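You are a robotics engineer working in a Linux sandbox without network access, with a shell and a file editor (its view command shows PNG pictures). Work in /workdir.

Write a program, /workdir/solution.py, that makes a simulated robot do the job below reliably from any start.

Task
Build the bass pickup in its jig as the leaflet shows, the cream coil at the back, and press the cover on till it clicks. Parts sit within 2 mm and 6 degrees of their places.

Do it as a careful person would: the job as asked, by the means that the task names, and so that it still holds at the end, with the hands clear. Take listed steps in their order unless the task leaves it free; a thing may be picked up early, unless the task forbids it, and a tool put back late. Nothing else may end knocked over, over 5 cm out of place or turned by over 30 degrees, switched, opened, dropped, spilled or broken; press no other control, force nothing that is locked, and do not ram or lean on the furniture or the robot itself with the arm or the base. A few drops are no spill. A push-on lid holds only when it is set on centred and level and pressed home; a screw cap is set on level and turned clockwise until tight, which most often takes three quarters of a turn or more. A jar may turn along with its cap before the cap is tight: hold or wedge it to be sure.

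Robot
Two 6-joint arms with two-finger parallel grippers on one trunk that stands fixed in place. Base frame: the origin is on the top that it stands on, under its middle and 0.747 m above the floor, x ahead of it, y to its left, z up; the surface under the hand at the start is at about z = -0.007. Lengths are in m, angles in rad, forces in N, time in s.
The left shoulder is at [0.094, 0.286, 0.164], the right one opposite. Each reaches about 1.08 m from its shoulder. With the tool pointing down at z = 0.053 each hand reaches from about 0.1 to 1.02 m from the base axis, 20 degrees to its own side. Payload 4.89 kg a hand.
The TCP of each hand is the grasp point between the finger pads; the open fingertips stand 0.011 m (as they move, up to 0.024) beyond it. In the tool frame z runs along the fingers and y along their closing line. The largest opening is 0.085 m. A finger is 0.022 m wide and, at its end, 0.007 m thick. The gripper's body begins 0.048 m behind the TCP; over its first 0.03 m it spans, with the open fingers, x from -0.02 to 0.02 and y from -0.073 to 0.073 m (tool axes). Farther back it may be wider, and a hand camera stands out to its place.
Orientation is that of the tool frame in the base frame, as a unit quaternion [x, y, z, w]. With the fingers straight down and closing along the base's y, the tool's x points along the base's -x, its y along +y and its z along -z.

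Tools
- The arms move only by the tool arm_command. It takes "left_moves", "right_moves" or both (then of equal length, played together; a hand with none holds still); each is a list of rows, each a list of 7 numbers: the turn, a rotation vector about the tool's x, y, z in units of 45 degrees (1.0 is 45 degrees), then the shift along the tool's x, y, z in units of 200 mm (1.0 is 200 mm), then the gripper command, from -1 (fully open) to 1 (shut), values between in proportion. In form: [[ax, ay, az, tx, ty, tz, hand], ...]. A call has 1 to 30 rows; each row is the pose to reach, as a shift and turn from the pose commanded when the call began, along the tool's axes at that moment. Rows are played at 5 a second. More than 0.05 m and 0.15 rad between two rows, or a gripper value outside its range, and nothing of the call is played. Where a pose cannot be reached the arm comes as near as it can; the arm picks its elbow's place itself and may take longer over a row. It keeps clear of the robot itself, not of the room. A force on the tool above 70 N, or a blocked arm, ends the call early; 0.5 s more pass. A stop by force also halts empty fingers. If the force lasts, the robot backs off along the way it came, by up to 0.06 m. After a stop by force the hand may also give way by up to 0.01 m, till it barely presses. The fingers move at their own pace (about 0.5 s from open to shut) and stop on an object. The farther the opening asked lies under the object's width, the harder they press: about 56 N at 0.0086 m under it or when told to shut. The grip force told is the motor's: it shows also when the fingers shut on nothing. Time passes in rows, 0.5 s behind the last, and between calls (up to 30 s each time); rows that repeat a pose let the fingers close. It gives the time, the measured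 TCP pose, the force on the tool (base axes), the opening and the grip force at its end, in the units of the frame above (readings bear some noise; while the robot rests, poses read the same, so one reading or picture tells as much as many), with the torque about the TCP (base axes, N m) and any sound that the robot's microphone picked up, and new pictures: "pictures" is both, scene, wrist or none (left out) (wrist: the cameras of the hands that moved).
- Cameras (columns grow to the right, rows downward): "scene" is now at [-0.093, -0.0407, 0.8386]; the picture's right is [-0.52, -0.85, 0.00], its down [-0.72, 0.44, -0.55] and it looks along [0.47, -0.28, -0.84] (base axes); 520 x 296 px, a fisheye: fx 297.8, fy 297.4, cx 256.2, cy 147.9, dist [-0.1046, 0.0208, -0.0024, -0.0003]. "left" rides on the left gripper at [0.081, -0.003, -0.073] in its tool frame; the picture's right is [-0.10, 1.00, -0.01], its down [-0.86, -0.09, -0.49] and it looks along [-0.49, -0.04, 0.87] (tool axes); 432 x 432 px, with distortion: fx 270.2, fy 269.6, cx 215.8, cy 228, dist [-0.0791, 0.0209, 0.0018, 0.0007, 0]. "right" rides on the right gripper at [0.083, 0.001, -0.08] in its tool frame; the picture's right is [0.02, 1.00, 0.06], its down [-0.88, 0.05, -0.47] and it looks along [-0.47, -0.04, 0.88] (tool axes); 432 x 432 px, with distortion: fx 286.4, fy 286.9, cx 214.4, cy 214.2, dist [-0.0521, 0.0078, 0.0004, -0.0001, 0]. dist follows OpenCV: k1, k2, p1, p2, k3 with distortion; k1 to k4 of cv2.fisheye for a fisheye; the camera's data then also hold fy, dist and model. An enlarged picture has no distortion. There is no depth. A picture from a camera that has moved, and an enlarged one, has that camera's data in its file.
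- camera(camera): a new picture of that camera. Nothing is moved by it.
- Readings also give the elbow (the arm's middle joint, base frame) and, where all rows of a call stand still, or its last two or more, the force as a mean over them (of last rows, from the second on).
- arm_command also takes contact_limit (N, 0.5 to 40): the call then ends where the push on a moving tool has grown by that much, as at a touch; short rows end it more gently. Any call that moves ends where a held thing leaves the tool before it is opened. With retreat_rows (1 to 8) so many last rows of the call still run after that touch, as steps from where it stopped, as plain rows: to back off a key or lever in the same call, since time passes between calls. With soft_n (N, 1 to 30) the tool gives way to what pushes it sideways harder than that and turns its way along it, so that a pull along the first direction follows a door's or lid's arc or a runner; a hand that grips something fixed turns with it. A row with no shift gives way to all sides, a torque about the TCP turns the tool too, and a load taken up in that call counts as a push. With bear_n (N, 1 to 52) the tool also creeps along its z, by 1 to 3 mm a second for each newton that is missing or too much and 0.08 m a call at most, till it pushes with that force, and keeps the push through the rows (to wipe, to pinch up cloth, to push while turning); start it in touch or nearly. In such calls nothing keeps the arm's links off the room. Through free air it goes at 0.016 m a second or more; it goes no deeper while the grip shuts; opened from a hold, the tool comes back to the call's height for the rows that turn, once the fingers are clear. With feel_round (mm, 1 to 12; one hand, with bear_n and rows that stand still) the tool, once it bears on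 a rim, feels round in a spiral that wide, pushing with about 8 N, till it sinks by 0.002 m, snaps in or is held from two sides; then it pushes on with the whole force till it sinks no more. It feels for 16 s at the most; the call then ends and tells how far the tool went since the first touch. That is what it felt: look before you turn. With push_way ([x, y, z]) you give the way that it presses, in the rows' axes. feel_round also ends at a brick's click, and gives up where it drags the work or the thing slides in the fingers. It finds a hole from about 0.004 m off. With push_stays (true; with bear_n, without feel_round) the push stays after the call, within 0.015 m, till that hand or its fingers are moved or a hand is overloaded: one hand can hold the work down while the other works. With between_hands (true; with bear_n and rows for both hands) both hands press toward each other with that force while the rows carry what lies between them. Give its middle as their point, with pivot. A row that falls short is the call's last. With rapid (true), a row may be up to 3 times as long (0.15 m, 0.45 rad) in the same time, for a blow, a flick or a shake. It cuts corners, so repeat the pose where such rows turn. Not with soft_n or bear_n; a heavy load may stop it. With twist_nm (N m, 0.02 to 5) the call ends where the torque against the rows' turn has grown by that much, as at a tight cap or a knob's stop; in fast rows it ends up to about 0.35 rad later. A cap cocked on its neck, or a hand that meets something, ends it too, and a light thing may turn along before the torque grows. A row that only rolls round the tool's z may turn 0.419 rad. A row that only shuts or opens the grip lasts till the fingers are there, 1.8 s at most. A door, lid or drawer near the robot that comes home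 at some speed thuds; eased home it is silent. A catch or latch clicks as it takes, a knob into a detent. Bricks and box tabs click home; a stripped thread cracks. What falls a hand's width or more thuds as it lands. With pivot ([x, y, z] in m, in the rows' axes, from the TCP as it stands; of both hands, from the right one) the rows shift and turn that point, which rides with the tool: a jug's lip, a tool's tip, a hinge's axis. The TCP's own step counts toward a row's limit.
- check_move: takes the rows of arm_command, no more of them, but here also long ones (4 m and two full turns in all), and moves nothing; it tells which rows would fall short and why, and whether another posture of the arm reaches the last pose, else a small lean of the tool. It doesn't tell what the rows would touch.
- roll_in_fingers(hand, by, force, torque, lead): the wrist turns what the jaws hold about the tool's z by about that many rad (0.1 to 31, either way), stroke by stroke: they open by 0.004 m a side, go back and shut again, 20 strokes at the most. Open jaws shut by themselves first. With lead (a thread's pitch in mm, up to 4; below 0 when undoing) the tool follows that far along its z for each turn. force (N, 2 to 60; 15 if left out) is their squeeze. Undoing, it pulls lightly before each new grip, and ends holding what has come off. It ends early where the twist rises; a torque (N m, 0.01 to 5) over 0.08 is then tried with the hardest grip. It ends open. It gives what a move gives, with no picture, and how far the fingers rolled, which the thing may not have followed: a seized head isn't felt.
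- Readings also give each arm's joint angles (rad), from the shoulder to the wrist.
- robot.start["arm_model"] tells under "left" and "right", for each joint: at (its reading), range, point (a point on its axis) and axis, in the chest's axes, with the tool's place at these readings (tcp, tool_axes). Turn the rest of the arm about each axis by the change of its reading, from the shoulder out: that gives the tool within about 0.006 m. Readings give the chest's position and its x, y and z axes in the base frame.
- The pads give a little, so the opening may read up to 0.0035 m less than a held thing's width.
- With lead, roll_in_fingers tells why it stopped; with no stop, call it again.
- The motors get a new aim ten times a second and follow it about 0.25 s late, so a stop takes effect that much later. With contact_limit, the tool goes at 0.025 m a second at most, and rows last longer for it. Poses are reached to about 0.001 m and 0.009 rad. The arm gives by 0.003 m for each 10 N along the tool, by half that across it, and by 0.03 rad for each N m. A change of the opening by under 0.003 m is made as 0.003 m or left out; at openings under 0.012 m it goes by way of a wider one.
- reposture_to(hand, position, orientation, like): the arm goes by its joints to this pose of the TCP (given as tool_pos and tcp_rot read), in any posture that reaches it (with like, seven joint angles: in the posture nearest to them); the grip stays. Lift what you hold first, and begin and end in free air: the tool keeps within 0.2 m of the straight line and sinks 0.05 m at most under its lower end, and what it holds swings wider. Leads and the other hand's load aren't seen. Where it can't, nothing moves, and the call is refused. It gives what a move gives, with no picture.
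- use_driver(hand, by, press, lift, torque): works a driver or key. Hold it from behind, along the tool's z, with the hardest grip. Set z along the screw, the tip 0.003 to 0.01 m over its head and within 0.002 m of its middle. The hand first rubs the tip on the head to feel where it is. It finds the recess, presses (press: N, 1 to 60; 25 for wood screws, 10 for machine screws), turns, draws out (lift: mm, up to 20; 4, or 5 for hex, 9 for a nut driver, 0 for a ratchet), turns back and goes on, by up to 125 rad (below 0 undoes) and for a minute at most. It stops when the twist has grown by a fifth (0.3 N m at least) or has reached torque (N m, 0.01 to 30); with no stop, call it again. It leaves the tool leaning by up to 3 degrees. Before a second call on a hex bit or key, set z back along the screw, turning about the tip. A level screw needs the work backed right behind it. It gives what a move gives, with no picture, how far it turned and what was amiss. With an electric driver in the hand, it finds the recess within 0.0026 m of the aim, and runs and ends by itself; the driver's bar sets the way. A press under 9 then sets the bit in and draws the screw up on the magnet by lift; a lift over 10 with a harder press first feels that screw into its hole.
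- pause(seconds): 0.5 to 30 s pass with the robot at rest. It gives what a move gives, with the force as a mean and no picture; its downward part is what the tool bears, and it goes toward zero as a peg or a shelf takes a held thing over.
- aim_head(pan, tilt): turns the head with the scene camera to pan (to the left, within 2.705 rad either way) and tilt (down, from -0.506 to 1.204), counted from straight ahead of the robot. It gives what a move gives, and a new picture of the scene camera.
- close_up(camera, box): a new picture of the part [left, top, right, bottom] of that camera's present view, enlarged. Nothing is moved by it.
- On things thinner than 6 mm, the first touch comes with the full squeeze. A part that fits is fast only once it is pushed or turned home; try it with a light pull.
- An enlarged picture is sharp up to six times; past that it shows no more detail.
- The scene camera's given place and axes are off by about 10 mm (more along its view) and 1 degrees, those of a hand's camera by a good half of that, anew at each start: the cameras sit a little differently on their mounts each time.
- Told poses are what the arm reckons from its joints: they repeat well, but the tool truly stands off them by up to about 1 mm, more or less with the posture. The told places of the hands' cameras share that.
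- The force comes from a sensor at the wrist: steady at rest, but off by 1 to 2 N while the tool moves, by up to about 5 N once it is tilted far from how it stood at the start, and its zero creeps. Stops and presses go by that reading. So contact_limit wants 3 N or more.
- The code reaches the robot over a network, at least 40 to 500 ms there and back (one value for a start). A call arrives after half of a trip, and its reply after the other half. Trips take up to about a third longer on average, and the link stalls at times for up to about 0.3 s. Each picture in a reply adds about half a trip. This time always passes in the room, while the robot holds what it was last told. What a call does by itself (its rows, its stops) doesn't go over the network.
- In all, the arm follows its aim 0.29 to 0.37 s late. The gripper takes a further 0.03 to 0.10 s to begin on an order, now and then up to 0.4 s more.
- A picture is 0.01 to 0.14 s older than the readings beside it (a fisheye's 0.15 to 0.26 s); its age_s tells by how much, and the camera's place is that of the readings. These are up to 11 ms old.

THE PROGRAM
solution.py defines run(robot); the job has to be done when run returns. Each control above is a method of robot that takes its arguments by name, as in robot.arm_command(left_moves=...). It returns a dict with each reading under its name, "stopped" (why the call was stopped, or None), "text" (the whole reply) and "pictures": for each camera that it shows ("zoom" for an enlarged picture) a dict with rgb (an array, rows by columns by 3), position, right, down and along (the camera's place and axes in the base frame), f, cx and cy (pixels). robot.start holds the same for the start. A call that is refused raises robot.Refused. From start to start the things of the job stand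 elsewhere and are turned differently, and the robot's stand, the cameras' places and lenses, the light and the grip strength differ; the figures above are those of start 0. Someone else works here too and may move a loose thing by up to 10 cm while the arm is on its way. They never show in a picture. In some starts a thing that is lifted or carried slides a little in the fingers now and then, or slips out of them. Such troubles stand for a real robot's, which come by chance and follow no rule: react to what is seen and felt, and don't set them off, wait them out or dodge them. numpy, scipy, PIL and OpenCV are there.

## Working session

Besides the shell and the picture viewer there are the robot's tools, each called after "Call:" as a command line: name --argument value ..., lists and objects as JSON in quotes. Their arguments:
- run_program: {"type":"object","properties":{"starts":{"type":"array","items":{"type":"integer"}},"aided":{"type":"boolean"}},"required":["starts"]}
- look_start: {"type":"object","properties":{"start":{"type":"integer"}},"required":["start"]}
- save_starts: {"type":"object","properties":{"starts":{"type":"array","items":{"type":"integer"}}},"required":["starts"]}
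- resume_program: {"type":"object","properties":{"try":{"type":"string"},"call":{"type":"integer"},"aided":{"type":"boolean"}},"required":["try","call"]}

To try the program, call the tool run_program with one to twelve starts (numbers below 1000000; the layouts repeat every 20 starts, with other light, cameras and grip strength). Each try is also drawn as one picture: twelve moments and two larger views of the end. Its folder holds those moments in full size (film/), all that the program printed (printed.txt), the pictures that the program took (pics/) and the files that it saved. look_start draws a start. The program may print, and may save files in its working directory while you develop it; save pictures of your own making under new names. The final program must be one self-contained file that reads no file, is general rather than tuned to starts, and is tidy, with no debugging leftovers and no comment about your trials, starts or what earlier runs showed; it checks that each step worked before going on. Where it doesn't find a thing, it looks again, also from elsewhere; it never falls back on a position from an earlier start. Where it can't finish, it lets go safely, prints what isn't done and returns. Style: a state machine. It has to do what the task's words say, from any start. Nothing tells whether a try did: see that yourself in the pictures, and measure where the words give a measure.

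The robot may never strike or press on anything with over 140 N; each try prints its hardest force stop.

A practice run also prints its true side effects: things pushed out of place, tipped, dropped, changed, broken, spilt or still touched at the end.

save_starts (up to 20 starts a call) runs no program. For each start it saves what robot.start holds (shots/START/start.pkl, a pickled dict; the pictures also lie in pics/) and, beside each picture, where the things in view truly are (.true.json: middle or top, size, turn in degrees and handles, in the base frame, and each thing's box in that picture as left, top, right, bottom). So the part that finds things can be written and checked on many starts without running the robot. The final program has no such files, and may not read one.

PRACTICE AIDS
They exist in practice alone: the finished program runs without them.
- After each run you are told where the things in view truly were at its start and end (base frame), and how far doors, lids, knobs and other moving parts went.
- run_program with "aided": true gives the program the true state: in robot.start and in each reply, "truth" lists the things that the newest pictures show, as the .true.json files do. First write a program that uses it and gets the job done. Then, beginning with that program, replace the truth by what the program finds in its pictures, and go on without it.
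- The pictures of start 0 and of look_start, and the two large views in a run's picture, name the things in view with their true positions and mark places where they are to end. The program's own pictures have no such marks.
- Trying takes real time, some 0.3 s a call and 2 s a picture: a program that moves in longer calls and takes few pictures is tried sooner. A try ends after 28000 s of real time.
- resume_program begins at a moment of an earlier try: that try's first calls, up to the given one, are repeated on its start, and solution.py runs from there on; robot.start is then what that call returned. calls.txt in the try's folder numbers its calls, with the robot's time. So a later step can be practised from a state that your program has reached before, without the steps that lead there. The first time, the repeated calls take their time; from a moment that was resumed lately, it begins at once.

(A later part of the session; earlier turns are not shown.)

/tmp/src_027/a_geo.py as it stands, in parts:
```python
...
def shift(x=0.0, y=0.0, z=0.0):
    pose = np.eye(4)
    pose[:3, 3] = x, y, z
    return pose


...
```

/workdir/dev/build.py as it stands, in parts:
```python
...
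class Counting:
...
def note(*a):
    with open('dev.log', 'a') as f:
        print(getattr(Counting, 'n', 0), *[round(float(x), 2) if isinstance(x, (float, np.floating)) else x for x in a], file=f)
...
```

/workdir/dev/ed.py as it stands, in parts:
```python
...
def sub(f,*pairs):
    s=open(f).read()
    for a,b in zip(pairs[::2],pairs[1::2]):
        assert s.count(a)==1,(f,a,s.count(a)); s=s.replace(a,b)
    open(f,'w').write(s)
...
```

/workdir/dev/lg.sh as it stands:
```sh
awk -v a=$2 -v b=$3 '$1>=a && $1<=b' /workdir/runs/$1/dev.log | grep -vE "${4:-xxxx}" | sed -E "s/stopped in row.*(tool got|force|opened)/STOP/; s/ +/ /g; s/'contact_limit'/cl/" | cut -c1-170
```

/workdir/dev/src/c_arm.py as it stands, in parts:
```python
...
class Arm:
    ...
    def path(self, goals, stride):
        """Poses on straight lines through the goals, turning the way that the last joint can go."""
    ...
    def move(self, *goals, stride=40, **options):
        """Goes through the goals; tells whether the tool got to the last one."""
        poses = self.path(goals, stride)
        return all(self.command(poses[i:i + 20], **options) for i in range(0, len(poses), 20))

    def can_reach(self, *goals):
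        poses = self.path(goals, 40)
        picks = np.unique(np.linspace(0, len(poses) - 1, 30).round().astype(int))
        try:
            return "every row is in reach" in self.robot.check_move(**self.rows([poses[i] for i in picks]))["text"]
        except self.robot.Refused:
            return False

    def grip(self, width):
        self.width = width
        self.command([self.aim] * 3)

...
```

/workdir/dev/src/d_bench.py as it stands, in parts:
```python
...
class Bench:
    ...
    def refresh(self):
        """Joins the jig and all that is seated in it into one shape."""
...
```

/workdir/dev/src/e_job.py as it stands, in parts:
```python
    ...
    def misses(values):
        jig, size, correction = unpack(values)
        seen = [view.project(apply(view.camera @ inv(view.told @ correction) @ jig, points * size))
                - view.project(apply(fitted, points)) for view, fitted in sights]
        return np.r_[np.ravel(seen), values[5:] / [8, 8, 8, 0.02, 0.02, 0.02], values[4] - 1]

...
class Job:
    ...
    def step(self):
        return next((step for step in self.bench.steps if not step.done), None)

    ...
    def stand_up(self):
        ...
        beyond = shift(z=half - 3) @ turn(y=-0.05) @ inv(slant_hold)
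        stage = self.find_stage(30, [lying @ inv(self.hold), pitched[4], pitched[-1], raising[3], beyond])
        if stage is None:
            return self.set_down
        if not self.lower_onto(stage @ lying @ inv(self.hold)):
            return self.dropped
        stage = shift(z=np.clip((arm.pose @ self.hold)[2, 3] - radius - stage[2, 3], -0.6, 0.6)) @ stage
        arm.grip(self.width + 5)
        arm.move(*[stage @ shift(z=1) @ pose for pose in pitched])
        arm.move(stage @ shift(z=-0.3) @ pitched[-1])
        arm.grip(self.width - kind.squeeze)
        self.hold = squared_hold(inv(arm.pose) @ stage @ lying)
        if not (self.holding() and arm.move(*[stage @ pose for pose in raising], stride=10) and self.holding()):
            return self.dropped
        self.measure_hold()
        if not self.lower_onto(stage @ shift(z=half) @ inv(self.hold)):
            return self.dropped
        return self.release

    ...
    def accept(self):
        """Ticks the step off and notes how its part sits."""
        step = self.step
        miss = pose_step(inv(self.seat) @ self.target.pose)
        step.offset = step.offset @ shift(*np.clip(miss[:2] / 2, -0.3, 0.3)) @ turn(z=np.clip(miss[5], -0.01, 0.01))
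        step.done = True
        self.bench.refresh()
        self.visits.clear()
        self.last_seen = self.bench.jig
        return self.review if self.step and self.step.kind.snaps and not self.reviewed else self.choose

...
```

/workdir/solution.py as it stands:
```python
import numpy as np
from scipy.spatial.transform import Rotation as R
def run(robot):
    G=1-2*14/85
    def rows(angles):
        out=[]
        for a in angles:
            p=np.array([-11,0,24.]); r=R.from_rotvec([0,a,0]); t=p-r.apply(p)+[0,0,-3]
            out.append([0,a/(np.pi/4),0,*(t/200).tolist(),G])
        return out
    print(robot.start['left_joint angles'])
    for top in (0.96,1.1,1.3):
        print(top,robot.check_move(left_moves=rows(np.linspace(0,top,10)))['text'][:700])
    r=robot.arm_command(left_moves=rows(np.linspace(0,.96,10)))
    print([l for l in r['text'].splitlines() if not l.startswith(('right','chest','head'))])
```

Call:
resume_program --try "027_start123" --call 265

```text
start 123: the program ran to its end; ended at 479 s after 4 calls; force stops 0; side effects: the hand isn't clear of pickup pole5; picture: runs/028_start123/film.png
truly, at the start (base frame, m): bar magnet middle [0.226, 0.191, 0.017], turned -103.0 degrees; cream coil middle [0.231, 0.129, 0.013], turned -145.0 degrees; black coil middle [0.336, 0.174, 0.013], turned -97.0 degrees; pole piece middle [0.435, -0.036, 0.019], turned 127.0 degrees; pole piece middle [0.459, 0.073, 0.019], turned -23.0 degrees; pickup cover middle [0.361, 0.013, 0.018], turned -159.0 degrees; blue band t-shirt middle [0.734, 0.338, 0.037], its own corners (two of the hem, then the upper outer ends) [[0.738, 0.451, -0.003], [0.754, 0.319, -0.003], [0.623, 0.445, -0.003], [0.805, 0.403, -0.004]], the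 middle of its top edge [0.688, 0.217, -0.002], 13% lying open; pickup leaflet middle [0.584, -0.018, 0.128], turned -96.0 degrees
truly, at the end (base frame, m): pole piece middle [0.459, 0.073, 0.019], turned -23.0 degrees; pickup cover middle [0.361, 0.013, 0.018], turned -159.0 degrees; pickup kit board middle [0.3, -0.002, 0.009], turned -97.0 degrees; pickup leaflet middle [0.584, -0.018, 0.128], turned -96.0 degrees
[1.0, 0.71, 0.0, 1.429, 2.135, 1.574, -0.693]
0.96 left hand would fall short: row 10 (row 10: joint 3 at its end (1 is at the shoulder); short by 0.006 m and 0.157 rad; no clear posture reaches the last pose from here; it does with the tool turned by [-0.524, 0.07, 0.0] rad about the base axes)
1.1 left hand would fall short: row 8, 9, 10 (row 8: joint 3 at its end (1 is at the shoulder); short by 0.002 m and 0.052 rad; no clear posture reaches the last pose from here)
1.3 left hand would fall short: row 7, 8, 9, 10 (row 7: joint 3 at its end (1 is at the shoulder); short by 0.003 m and 0.07 rad; no clear posture reaches the last pose from here)
['time_s: 479.0', 'left_tool_pos: [0.3258, -0.2656, 0.0363]', 'left_tcp_rot: [0.688, 0.607, 0.299, -0.262]', 'left_force: [-1.5, -0.3, -1.1]', 'left_moment: [0.06, -0.13, -0.08]', 'left_opening: 0.0141', 'left_gripper_force: 0.1', 'left_joint angles: [1.145, 1.422, 0.0, 0.042, 0.728, 1.965, -0.398]', 'left_elbow: [0.2271, 0.0341, 0.227]', 'left hand out of reach, approached as far as the arm can: row 10 (row 10: joint 3 at its end (1 is at the shoulder); short by 0.006 m and 0.157 rad)', "left joints allow a turn about the tool's z of: [2.618, -3.316]"]
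```

```bash
cd /workdir/dev && cat > /tmp/e.py <<'EOF'
from ed import *
sub('c_arm.py','''        picks = np.unique(np.linspace(0, len(poses) - 1, 30).round().astype(int))
''','''        corners = [len(self.path(goals[:i + 1], 40)) - 1 for i in range(len(goals))]
        picks = np.union1d(corners, np.linspace(0, len(poses) - 1, 30 - len(goals)).astype(int))
''')
sub('e_job.py','''        arm.move(*[stage @ shift(z=1) @ pose for pose in pitched])
        arm.move(stage @ shift(z=-0.3) @ pitched[-1])
        arm.grip(self.width - kind.squeeze)
''','''        if arm.move(*[stage @ shift(z=1) @ pose for pose in pitched]):
            arm.move(stage @ shift(z=-0.3) @ pitched[-1])
            arm.grip(self.width - kind.squeeze)
''','''        bench.refresh()
        return self.choose
''','''        bench.refresh()
        return self.choose if self.step.kind.snaps else self.verify
''')
EOF
PYTHONPATH=. python /tmp/e.py && python build.py final && python lint.py; python build.py; cp -r src /tmp/src_029; grep -n "arm.move(\|self.move(\|\.command(" src/*.py | grep -E "if |return|and " | cut -c1-160
```

```text
1760 lines
undefined set()
1816 lines
src/c_arm.py:134:        return all(self.command(poses[i:i + 20], **options) for i in range(0, len(poses), 20))
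src/c_arm.py:155:        return self.pose[2, 3] >= z or self.move(at_height(self.aim, z), stride=stride)
src/c_arm.py:168:        return self.move(*goals, stride=48)
src/e_job.py:342:                        and arm.can_reach(*self.route(station)) and arm.move(*self.route(station))):
src/e_job.py:447:        if arm.move(*self.route(at_height(goal, max(arm.pose[2, 3], goal[2, 3] + 8))), stride=25):
src/e_job.py:448:            if arm.move(shift(z=5) @ goal, stride=5, contact_limit=8):
src/e_job.py:550:            if not arm.move(*self.route(station)):
src/e_job.py:586:        if not arm.move(*self.route(above), near, stride=20):
src/e_job.py:644:        if arm.move(*[stage @ shift(z=1) @ pose for pose in pitched]):
src/e_job.py:648:        if not (self.holding() and arm.move(*[stage @ pose for pose in raising], stride=10) and self.holding()):
src/e_job.py:696:        if arm.move(self.tool_for_seat(kind.entry + 1.5, shuffle), stride=3, contact_limit=6):
```

Call:
run_program --starts '[125,124,121,123,80]'

```text
start 125: the program ran to its end; ended at 628 s after 408 calls; force stops 0; side effects: none; picture: runs/029_start125/film.png
truly, at the start (base frame, m): bar magnet middle [0.218, 0.118, 0.014], turned -84.0 degrees; cream coil middle [0.288, 0.056, 0.011], turned 90.0 degrees; black coil middle [0.393, 0.067, 0.011], turned -57.0 degrees; pole piece middle [0.427, -0.284, 0.016], turned -81.0 degrees; pole piece middle [0.457, -0.202, 0.016], turned -71.0 degrees; pole piece middle [0.376, -0.372, 0.005], turned -117.0 degrees; pole piece middle [0.446, -0.154, 0.016], turned -13.0 degrees; pole piece middle [0.39, -0.159, 0.016], turned -153.0 degrees; pickup cover middle [0.456, -0.018, 0.016], turned -73.0 degrees; pickup leaflet middle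 [0.626, -0.01, 0.125], turned -83.0 degrees; pickup kit board middle [0.346, -0.048, 0.006], turned -84.0 degrees; pickup base plate middle [0.304, -0.053, 0.023], turned -84.0 degrees
truly, at the end (base frame, m): cream coil middle [0.315, -0.052, 0.032], turned 96.0 degrees; black coil middle [0.292, -0.054, 0.032], turned -84.0 degrees; pole piece middle [0.292, -0.045, 0.03], turned -138.0 degrees; pole piece middle [0.318, -0.078, 0.03], turned 17.0 degrees; pole piece middle [0.293, -0.063, 0.03], turned 71.0 degrees; pole piece middle [0.289, -0.027, 0.03], turned 17.0 degrees; pole piece middle [0.314, -0.043, 0.03], turned -87.0 degrees; pole piece middle [0.296, -0.081, 0.03], turned -140.0 degrees; pole piece middle [0.312, -0.025, 0.03], turned 61.0 degrees; pole piece middle [0.316, -0.061, 0.03], turned -74.0 degrees; pickup cover middle [0.304, -0.053, 0.03], turned -84.0 degrees; pickup base plate middle [0.304, -0.053, 0.023], turned -84.0 degrees; pickup kit board middle [0.346, -0.048, 0.006], turned -84.0 degrees; pickup leaflet middle [0.626, -0.01, 0.125], turned -83.0 degrees
The pickup is built and its cover has clicked home.

start 124: the program ran to its end; ended at 493 s after 412 calls; force stops 0; side effects: none; picture: runs/029_start124/film.png
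truly, at the start (base frame, m): bar magnet middle [0.136, 0.219, 0.013], turned -84.0 degrees; cream coil middle [0.198, 0.225, 0.01], turned -84.0 degrees; black coil middle [0.259, 0.231, 0.01], turned -84.0 degrees; pickup cover middle [0.331, 0.038, 0.015], turned 174.0 degrees; pickup leaflet middle [0.539, 0.077, 0.124], turned -84.0 degrees; blue band t-shirt middle [0.612, 0.476, 0.033], its own corners (two of the hem, then the upper outer ends) [[0.592, 0.587, -0.007], [0.636, 0.462, -0.007], [0.48, 0.556, -0.007], [0.667, 0.554, -0.007]], the middle of its top edge [0.594, 0.348, -0.005], 13% lying open
truly, at the end (base frame, m): cream coil middle [0.231, 0.047, 0.031], turned -84.0 degrees; black coil middle [0.208, 0.044, 0.031], turned -84.0 degrees; pole piece middle [0.229, 0.074, 0.029], turned 81.0 degrees; pole piece middle [0.208, 0.053, 0.029], turned -164.0 degrees; pole piece middle [0.211, 0.017, 0.029], turned 62.0 degrees; pole piece middle [0.232, 0.038, 0.029], turned 86.0 degrees; pole piece middle [0.206, 0.072, 0.029], turned 177.0 degrees; pole piece middle [0.21, 0.035, 0.029], turned 62.0 degrees; pole piece middle [0.23, 0.055, 0.029], turned 73.0 degrees; pole piece middle [0.234, 0.019, 0.029], turned 175.0 degrees; pickup cover middle [0.22, 0.045, 0.029], turned 96.0 degrees; pickup base plate middle [0.22, 0.045, 0.022], turned -84.0 degrees; pickup kit board middle [0.263, 0.05, 0.005], turned -84.0 degrees; pickup leaflet middle [0.539, 0.077, 0.124], turned -84.0 degrees
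The pickup is built and its cover has clicked home.

start 121: the program ran to its end; ended at 515 s after 379 calls; force stops 0; side effects: none; picture: runs/029_start121/film.png
truly, at the start (base frame, m): bar magnet middle [0.159, 0.186, 0.016], turned 93.0 degrees; cream coil middle [0.21, 0.139, 0.012], turned -117.0 degrees; black coil middle [0.274, 0.204, 0.012], turned -84.0 degrees; pole piece middle [0.392, -0.104, 0.018], turned -121.0 degrees; pole piece middle [0.357, -0.043, 0.018], turned -78.0 degrees; pole piece middle [0.357, -0.072, 0.018], turned -167.0 degrees; pickup cover middle [0.328, 0.056, 0.018], turned -165.0 degrees; pickup leaflet middle [0.549, 0.075, 0.127], turned -83.0 degrees; blue band t-shirt middle [0.628, 0.448, 0.036], its own corners (two of the hem, then the upper outer ends) [[0.607, 0.558, -0.004], [0.652, 0.433, -0.005], [0.496, 0.528, -0.004], [0.683, 0.525, -0.005]], the middle of its top edge [0.609, 0.32, -0.003], 13% lying open; pickup kit board middle [0.278, 0.022, 0.008], turned -84.0 degrees; pickup base plate middle [0.235, 0.017, 0.025], turned -84.0 degrees
truly, at the end (base frame, m): cream coil middle [0.247, 0.019, 0.034], turned -84.0 degrees; black coil middle [0.224, 0.017, 0.034], turned -85.0 degrees; pole piece middle [0.244, 0.046, 0.032], turned -48.0 degrees; pole piece middle [0.222, 0.044, 0.032], turned -10.0 degrees; pole piece middle [0.227, -0.01, 0.032], turned -18.0 degrees; pole piece middle [0.25, -0.009, 0.032], turned -133.0 degrees; pole piece middle [0.224, 0.026, 0.032], turned -153.0 degrees; pole piece middle [0.246, 0.028, 0.032], turned -29.0 degrees; pole piece middle [0.248, 0.01, 0.032], turned -6.0 degrees; pole piece middle [0.225, 0.007, 0.032], turned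 33.0 degrees; pickup cover middle [0.235, 0.018, 0.032], turned -84.0 degrees; pickup base plate middle [0.235, 0.018, 0.025], turned -84.0 degrees; pickup kit board middle [0.278, 0.022, 0.008], turned -84.0 degrees; pickup leaflet middle [0.549, 0.075, 0.127], turned -83.0 degrees
The pickup is built and its cover has clicked home.

start 123: the program ran to its end; ended at 703 s after 502 calls; force stops 0; side effects: none; picture: runs/029_start123/film.png
truly, at the start (base frame, m): bar magnet middle [0.226, 0.191, 0.017], turned -103.0 degrees; cream coil middle [0.231, 0.129, 0.013], turned -145.0 degrees; black coil middle [0.336, 0.174, 0.013], turned -97.0 degrees; pole piece middle [0.435, -0.036, 0.019], turned 127.0 degrees; pole piece middle [0.459, 0.073, 0.019], turned -23.0 degrees; pickup cover middle [0.361, 0.013, 0.018], turned -159.0 degrees; blue band t-shirt middle [0.734, 0.338, 0.037], its own corners (two of the hem, then the upper outer ends) [[0.738, 0.451, -0.003], [0.754, 0.319, -0.003], [0.623, 0.445, -0.003], [0.805, 0.403, -0.004]], the middle of its top edge [0.688, 0.217, -0.002], 13% lying open; pickup leaflet middle [0.584, -0.018, 0.128], turned -96.0 degrees
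truly, at the end (base frame, m): cream coil middle [0.271, 0.001, 0.034], turned -97.0 degrees; black coil middle [0.248, 0.004, 0.034], turned -97.0 degrees; pole piece middle [0.249, 0.012, 0.032], turned 132.0 degrees; pole piece middle [0.251, 0.03, 0.032], turned 73.0 degrees; pole piece middle [0.271, 0.01, 0.032], turned 5.0 degrees; pole piece middle [0.273, 0.028, 0.032], turned 137.0 degrees; pole piece middle [0.247, -0.005, 0.032], turned 74.0 degrees; pole piece middle [0.267, -0.026, 0.032], turned 120.0 degrees; pole piece middle [0.269, -0.008, 0.032], turned -87.0 degrees; pole piece middle [0.245, -0.022, 0.032], turned 30.0 degrees; pickup cover middle [0.259, 0.002, 0.032], turned 83.0 degrees; pickup base plate middle [0.259, 0.002, 0.026], turned -97.0 degrees; pickup kit board middle [0.301, -0.002, 0.009], turned -97.0 degrees; pickup leaflet middle [0.584, -0.018, 0.128], turned -96.0 degrees
The pickup is built and its cover has clicked home.

start 80: the program ran to its end; ended at 635 s after 412 calls; force stops 0; side effects: none; picture: runs/029_start80/film.png
truly, at the start (base frame, m): bar magnet middle [0.169, 0.219, 0.015], turned -121.0 degrees; cream coil middle [0.229, 0.222, 0.011], turned -87.0 degrees; black coil middle [0.305, 0.167, 0.011], turned -32.0 degrees; pickup cover middle [0.343, -0.011, 0.016], turned -175.0 degrees; pickup leaflet middle [0.578, 0.085, 0.126], turned -95.0 degrees; blue band t-shirt middle [0.654, 0.458, 0.035], its own corners (two of the hem, then the upper outer ends) [[0.639, 0.569, -0.005], [0.677, 0.442, -0.005], [0.526, 0.545, -0.005], [0.713, 0.533, -0.006]], the middle of its top edge [0.629, 0.331, -0.004], 13% lying open; pickup kit board middle [0.284, 0.049, 0.006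], turned -87.0 degrees; pickup base plate middle [0.242, 0.047, 0.023], turned -87.0 degrees
truly, at the end (base frame, m): cream coil middle [0.254, 0.047, 0.032], turned -87.0 degrees; black coil middle [0.231, 0.046, 0.032], turned 93.0 degrees; pole piece middle [0.231, 0.055, 0.03], turned -37.0 degrees; pole piece middle [0.255, 0.021, 0.03], turned -51.0 degrees; pole piece middle [0.232, 0.038, 0.03], turned 176.0 degrees; pole piece middle [0.23, 0.073, 0.03], turned -121.0 degrees; pole piece middle [0.253, 0.056, 0.03], turned 173.0 degrees; pole piece middle [0.232, 0.02, 0.03], turned -146.0 degrees; pole piece middle [0.254, 0.038, 0.03], turned 108.0 degrees; pole piece middle [0.252, 0.074, 0.03], turned -175.0 degrees; pickup cover middle [0.243, 0.047, 0.03], turned 93.0 degrees; pickup base plate middle [0.243, 0.047, 0.023], turned -87.0 degrees; pickup kit board middle [0.284, 0.049, 0.006], turned -87.0 degrees; pickup leaflet middle [0.578, 0.085, 0.126], turned -95.0 degrees
The pickup is built and its cover has clicked home.
```

```bash
cd /workdir/dev && diff -rq src /tmp/src_029; ls ../runs | tail -6; python an.py 029; grep -E " first | second " ../runs/029_start125/dev.log | tail -8 | cut -c1-120
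```

```text
028_start123
029_start121
029_start123
029_start124
029_start125
029_start80
121 [po3c] 180:gra>stand_ 195:sta>releas 198:rel>locate
123 [ma] 63:ins>insert 382:F6
124 
125 [ma] 62:ins>insert 65:ins>insert 68:ins>insert 71:FEEL [po1c] 151:ins>insert
80 [bl] 109:loc>pass_o 109:pas>survey 120:sur>choose
266   second [ 178.95 -162.68    4.65] moved [ 0.03  0.11 -0.01] foot -11.65 uv [  96.33 -136.07] 0.93
325   first [ 0.4   2.2  11.16] True 0.36
327   first [ 0.86 -1.18 -0.68] True 1.04
330   second [ 191.07 -306.97    4.65] moved [-0.11  0.1   0.68] foot -11.64 uv [ 241.81 -140.22] 1.1
351   first [ 1.63 -2.04 -2.27] True 0.74
354   second [ 376.62 -371.51    4.65] moved [-0.32  0.81  2.28] foot -11.64 uv [327.18  37.83] 1.03
378   first [ 1.3  -1.42 -0.37] True 0.84
381   second [456.07 -17.83  16.11] moved [-0.08  0.34  0.37] foot -0.02 uv [-17.12 157.04] 0.84
```

```bash
cd /workdir/dev && sh lg.sh 029_start123 379 384 | cut -c1-130; sh lg.sh 029_start80 104 126 "cmd|seen pole" | cut -c1-110; grep -c "" ../runs/029_start123/calls.txt; grep " plan " ../runs/029_start123/dev.log | awk '$NF>0' | cut -c1-100; cat > x7.py <<'EOF'

class Blind(Job):
    tries=Counter()
    def locate(self):
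        self.tries[self.step]+=1
        return Job.locate(self)
    def spot(self, view, kind, middle, reach):
        t=Job.spot(self, view, kind, middle, reach)
        if reach==25 and self.tries[self.step]==1:
            t.mark=0; self.target.mark=max(self.target.mark,.63); note('  INJECTED')
        return t
    def pass_over(self):
        r=Job.pass_over(self)
        if self.tries[self.step]==1: self.misses.pop()
        return r
def run(robot):
    Blind(Counting(robot)).run()
EOF
python build.py x7.py
```

```text
379 cmd l 2 [250.2 31.6 83.3] err [ 0.43 -0.15 -0.45 0.12 -1.18 2.36] F [-0.3, 0.2, 0.0] open 8.8 92.6 {cl: 5} t 505.4
379 STATE insert pole 1 of the black coil
380 cmd l 1 [250. 31.3 81.1] err [ 0. -0.31 0.25 0.12 -1.18 2.36] F [-0.2, 0.0, 0.1] open 8.8 92.9 {cl: 6} t 506.6
381 cmd l 9 [250. 31.5 65.4] err [ 0.2 -0.33 -0.85 0.28 1.65 2.36] F [0.2, 0.7, 0.7] open 8.8 92.6 {cl: 8} t 509.5
381 inserted [-0.28 -0.34 5.55] 
382 cmd l 3 [250. 31.5 65.3] err [ 0.16 -0.27 -0.57 0.28 1.65 2.36] F [-1.2, 1.7, 5.1] open 16.0 0.1 t 511.3
383 cmd l 3 [250.1 31.5 84.4] err [ 0.14 -0.16 0.33 0.28 1.65 2.36] F [0.1, 0.5, 0.1] open 16.0 0.0 t 512.9
383 STATE verify pole 1 of the black coil
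384 cmd l 1 [251.1 30.6 92.7] err [-0.35 0.33 0.08 -0. 0. -0.84] F [-0.4, 0.4, -0.4] open 16.0 0.0 t 514.2
104 plan right cost 0.3 gap 5 yaw -31.58 lean 0.0 refused 0
107 first [-18.01 -25.77 -1.85] True 0.17
109 first [-17.16 -26.55 -2.74] True 0.16
109 STATE pass_over black coil
109 STATE survey black coil
120 seen cover [343.3 -11.21 16.34] 5.19 True 0.88
120 seen black coil [331.14 112.96 11.16] 149.84 True 0.73
120 STATE choose black coil
120 STATE locate black coil
124 plan right cost 0.28 gap 5 yaw -30.16 lean 0.0 refused 0
502
240   plan left cost 1.33 gap 5 yaw -105.0 lean -0.3 refused 31
297   plan left cost 1.33 gap 5 yaw -105.0 lean -0.29 refused 31
1833 lines
```

Call:
run_program --starts '[145,143]'

```text
start 145: the program ran to its end; ended at 1188 s after 760 calls; force stops 0; side effects: none; picture: runs/030_start145/film.png
truly, at the start (base frame, m): bar magnet middle [0.218, 0.118, 0.014], turned -84.0 degrees; cream coil middle [0.288, 0.056, 0.011], turned 90.0 degrees; black coil middle [0.393, 0.067, 0.011], turned -57.0 degrees; pole piece middle [0.427, -0.284, 0.016], turned -81.0 degrees; pole piece middle [0.457, -0.202, 0.016], turned -71.0 degrees; pole piece middle [0.376, -0.372, 0.005], turned -117.0 degrees; pole piece middle [0.446, -0.154, 0.016], turned -13.0 degrees; pole piece middle [0.39, -0.159, 0.016], turned -153.0 degrees; pickup cover middle [0.456, -0.018, 0.016], turned -73.0 degrees; pickup leaflet middle [0.626, -0.01, 0.125], turned -83.0 degrees; pickup kit board middle [0.346, -0.048, 0.006], turned -84.0 degrees; pickup base plate middle [0.304, -0.053, 0.023], turned -84.0 degrees
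truly, at the end (base frame, m): cream coil middle [0.316, -0.052, 0.032], turned 96.0 degrees; black coil middle [0.293, -0.054, 0.032], turned -84.0 degrees; pole piece middle [0.314, -0.044, 0.03], turned 176.0 degrees; pole piece middle [0.316, -0.061, 0.03], turned -29.0 degrees; pole piece middle [0.318, -0.079, 0.03], turned 41.0 degrees; pole piece middle [0.29, -0.027, 0.03], turned 17.0 degrees; pole piece middle [0.313, -0.026, 0.03], turned -41.0 degrees; pole piece middle [0.297, -0.081, 0.03], turned 39.0 degrees; pole piece middle [0.292, -0.045, 0.03], turned -157.0 degrees; pole piece middle [0.294, -0.063, 0.03], turned -29.0 degrees; pickup cover middle [0.304, -0.053, 0.03], turned -84.0 degrees; pickup base plate middle [0.304, -0.053, 0.023], turned -84.0 degrees; pickup kit board middle [0.346, -0.048, 0.006], turned -84.0 degrees; pickup leaflet middle [0.626, -0.01, 0.125], turned -83.0 degrees
The pickup is built and its cover has clicked home.

start 143: the program ran to its end; ended at 953 s after 764 calls; force stops 0; side effects: none; picture: runs/030_start143/film.png
truly, at the start (base frame, m): bar magnet middle [0.226, 0.191, 0.017], turned -103.0 degrees; cream coil middle [0.231, 0.129, 0.013], turned -145.0 degrees; black coil middle [0.336, 0.174, 0.013], turned -97.0 degrees; pole piece middle [0.435, -0.036, 0.019], turned 127.0 degrees; pole piece middle [0.459, 0.073, 0.019], turned -23.0 degrees; pickup cover middle [0.361, 0.013, 0.018], turned -159.0 degrees; pickup leaflet middle [0.585, -0.018, 0.128], turned -96.0 degrees; blue band t-shirt middle [0.734, 0.338, 0.037], its own corners (two of the hem, then the upper outer ends) [[0.738, 0.451, -0.003], [0.754, 0.319, -0.003], [0.623, 0.445, -0.003], [0.805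, 0.403, -0.004]], the middle of its top edge [0.688, 0.217, -0.002], 13% lying open; pickup kit board middle [0.3, -0.002, 0.009], turned -97.0 degrees
truly, at the end (base frame, m): cream coil middle [0.27, 0.002, 0.034], turned -97.0 degrees; black coil middle [0.248, 0.005, 0.034], turned -97.0 degrees; pole piece middle [0.269, -0.006, 0.032], turned -86.0 degrees; pole piece middle [0.271, 0.011, 0.032], turned -131.0 degrees; pole piece middle [0.245, -0.021, 0.032], turned -86.0 degrees; pole piece middle [0.267, -0.024, 0.032], turned -176.0 degrees; pole piece middle [0.249, 0.014, 0.032], turned 164.0 degrees; pole piece middle [0.247, -0.004, 0.032], turned 75.0 degrees; pole piece middle [0.251, 0.032, 0.032], turned 91.0 degrees; pole piece middle [0.274, 0.029, 0.032], turned 94.0 degrees; pickup cover middle [0.259, 0.003, 0.032], turned -97.0 degrees; pickup base plate middle [0.259, 0.003, 0.026], turned -97.0 degrees; pickup kit board middle [0.301, -0.002, 0.009], turned -97.0 degrees; pickup leaflet middle [0.585, -0.018, 0.128], turned -96.0 degrees
The pickup is built and its cover has clicked home.
```

```bash
cd /workdir/dev && python an.py 030 | tail -40; ls /workdir/runs | tail -20; wc -l src/*.py
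```

```text
143 [ma] 50:loc>pass_o 50:pas>survey 61:sur>choose [cr] 99:loc>pass_o 99:pas>survey 110:sur>choose [bl] 143:loc>pass_o 143:pas>survey 154:sur>choose [po1c] 187:loc>pass_o 187:pas>survey 198:sur>choose [po2c] 230:loc>pass_o 230:pas>survey 241:sur>choose [po3c] 273:loc>pass_o 273:pas>survey 284:sur>choose [po4c] 317:loc>pass_o 317:pas>survey 328:sur>choose [po1b] 358:loc>pass_o 358:pas>survey 369:sur>choose [po2b] 401:loc>pass_o 401:pas>survey 412:sur>choose [po3b] 480:loc>pass_o 480:pas>survey 491:sur>choose [po4b] 574:loc>pass_o 574:pas>survey 585:sur>choose [co] 714:loc>pass_o 714:pas>survey 725:sur>choose 726:SHORT(5,8)
145 [ma] 49:loc>pass_o 49:pas>survey 60:sur>choose 81:ins>insert 84:ins>insert 86:ins>carry 94:FEEL 95:ins>carry 103:ins>carry 111:ins>insert 114:ins>insert 117:ins>carry 125:ins>carry [cr] 145:loc>pass_o 145:pas>survey 156:sur>choose [bl] 189:loc>pass_o 189:pas>survey 200:sur>choose [po1c] 232:loc>pass_o 232:pas>survey 243:sur>choose [po2c] 280:loc>pass_o 280:pas>survey 291:sur>choose [po3c] 327:loc>pass_o 327:pas>survey 338:sur>choose [po4c] 406:loc>pass_o 406:pas>survey 417:sur>choose [po1b] 451:loc>pass_o 451:pas>survey 462:sur>choose [po2b] 494:loc>pass_o 494:pas>survey 505:sur>choose 513:loc>pass_o 513:pas>choose 524:gra>droppe 526:dro>search 532:sea>grasp 539:gra>set_do 544:set>releas 547:rel>locate 558:gra>stand_ 572:sta>releas 575:rel>locate [po3b] 605:loc>pass_o 605:pas>survey 616:sur>choose [po4b] 649:loc>pass_o 649:pas>survey 660:sur>choose [co] 695:loc>pass_o 695:pas>survey 706:sur>choose 721:car>droppe 723:dro>search 729:sea>grasp
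026_start69
026_start88
027_start120
027_start121
027_start122
027_start123
027_start124
027_start125
027_start126
027_start127
027_start128
027_start129
028_start123
029_start121
029_start123
029_start124
029_start125
029_start80
030_start143
030_start145
  259 src/a_geo.py
  261 src/b_vision.py
  179 src/c_arm.py
  269 src/d_bench.py
  829 src/e_job.py
 1797 total
```

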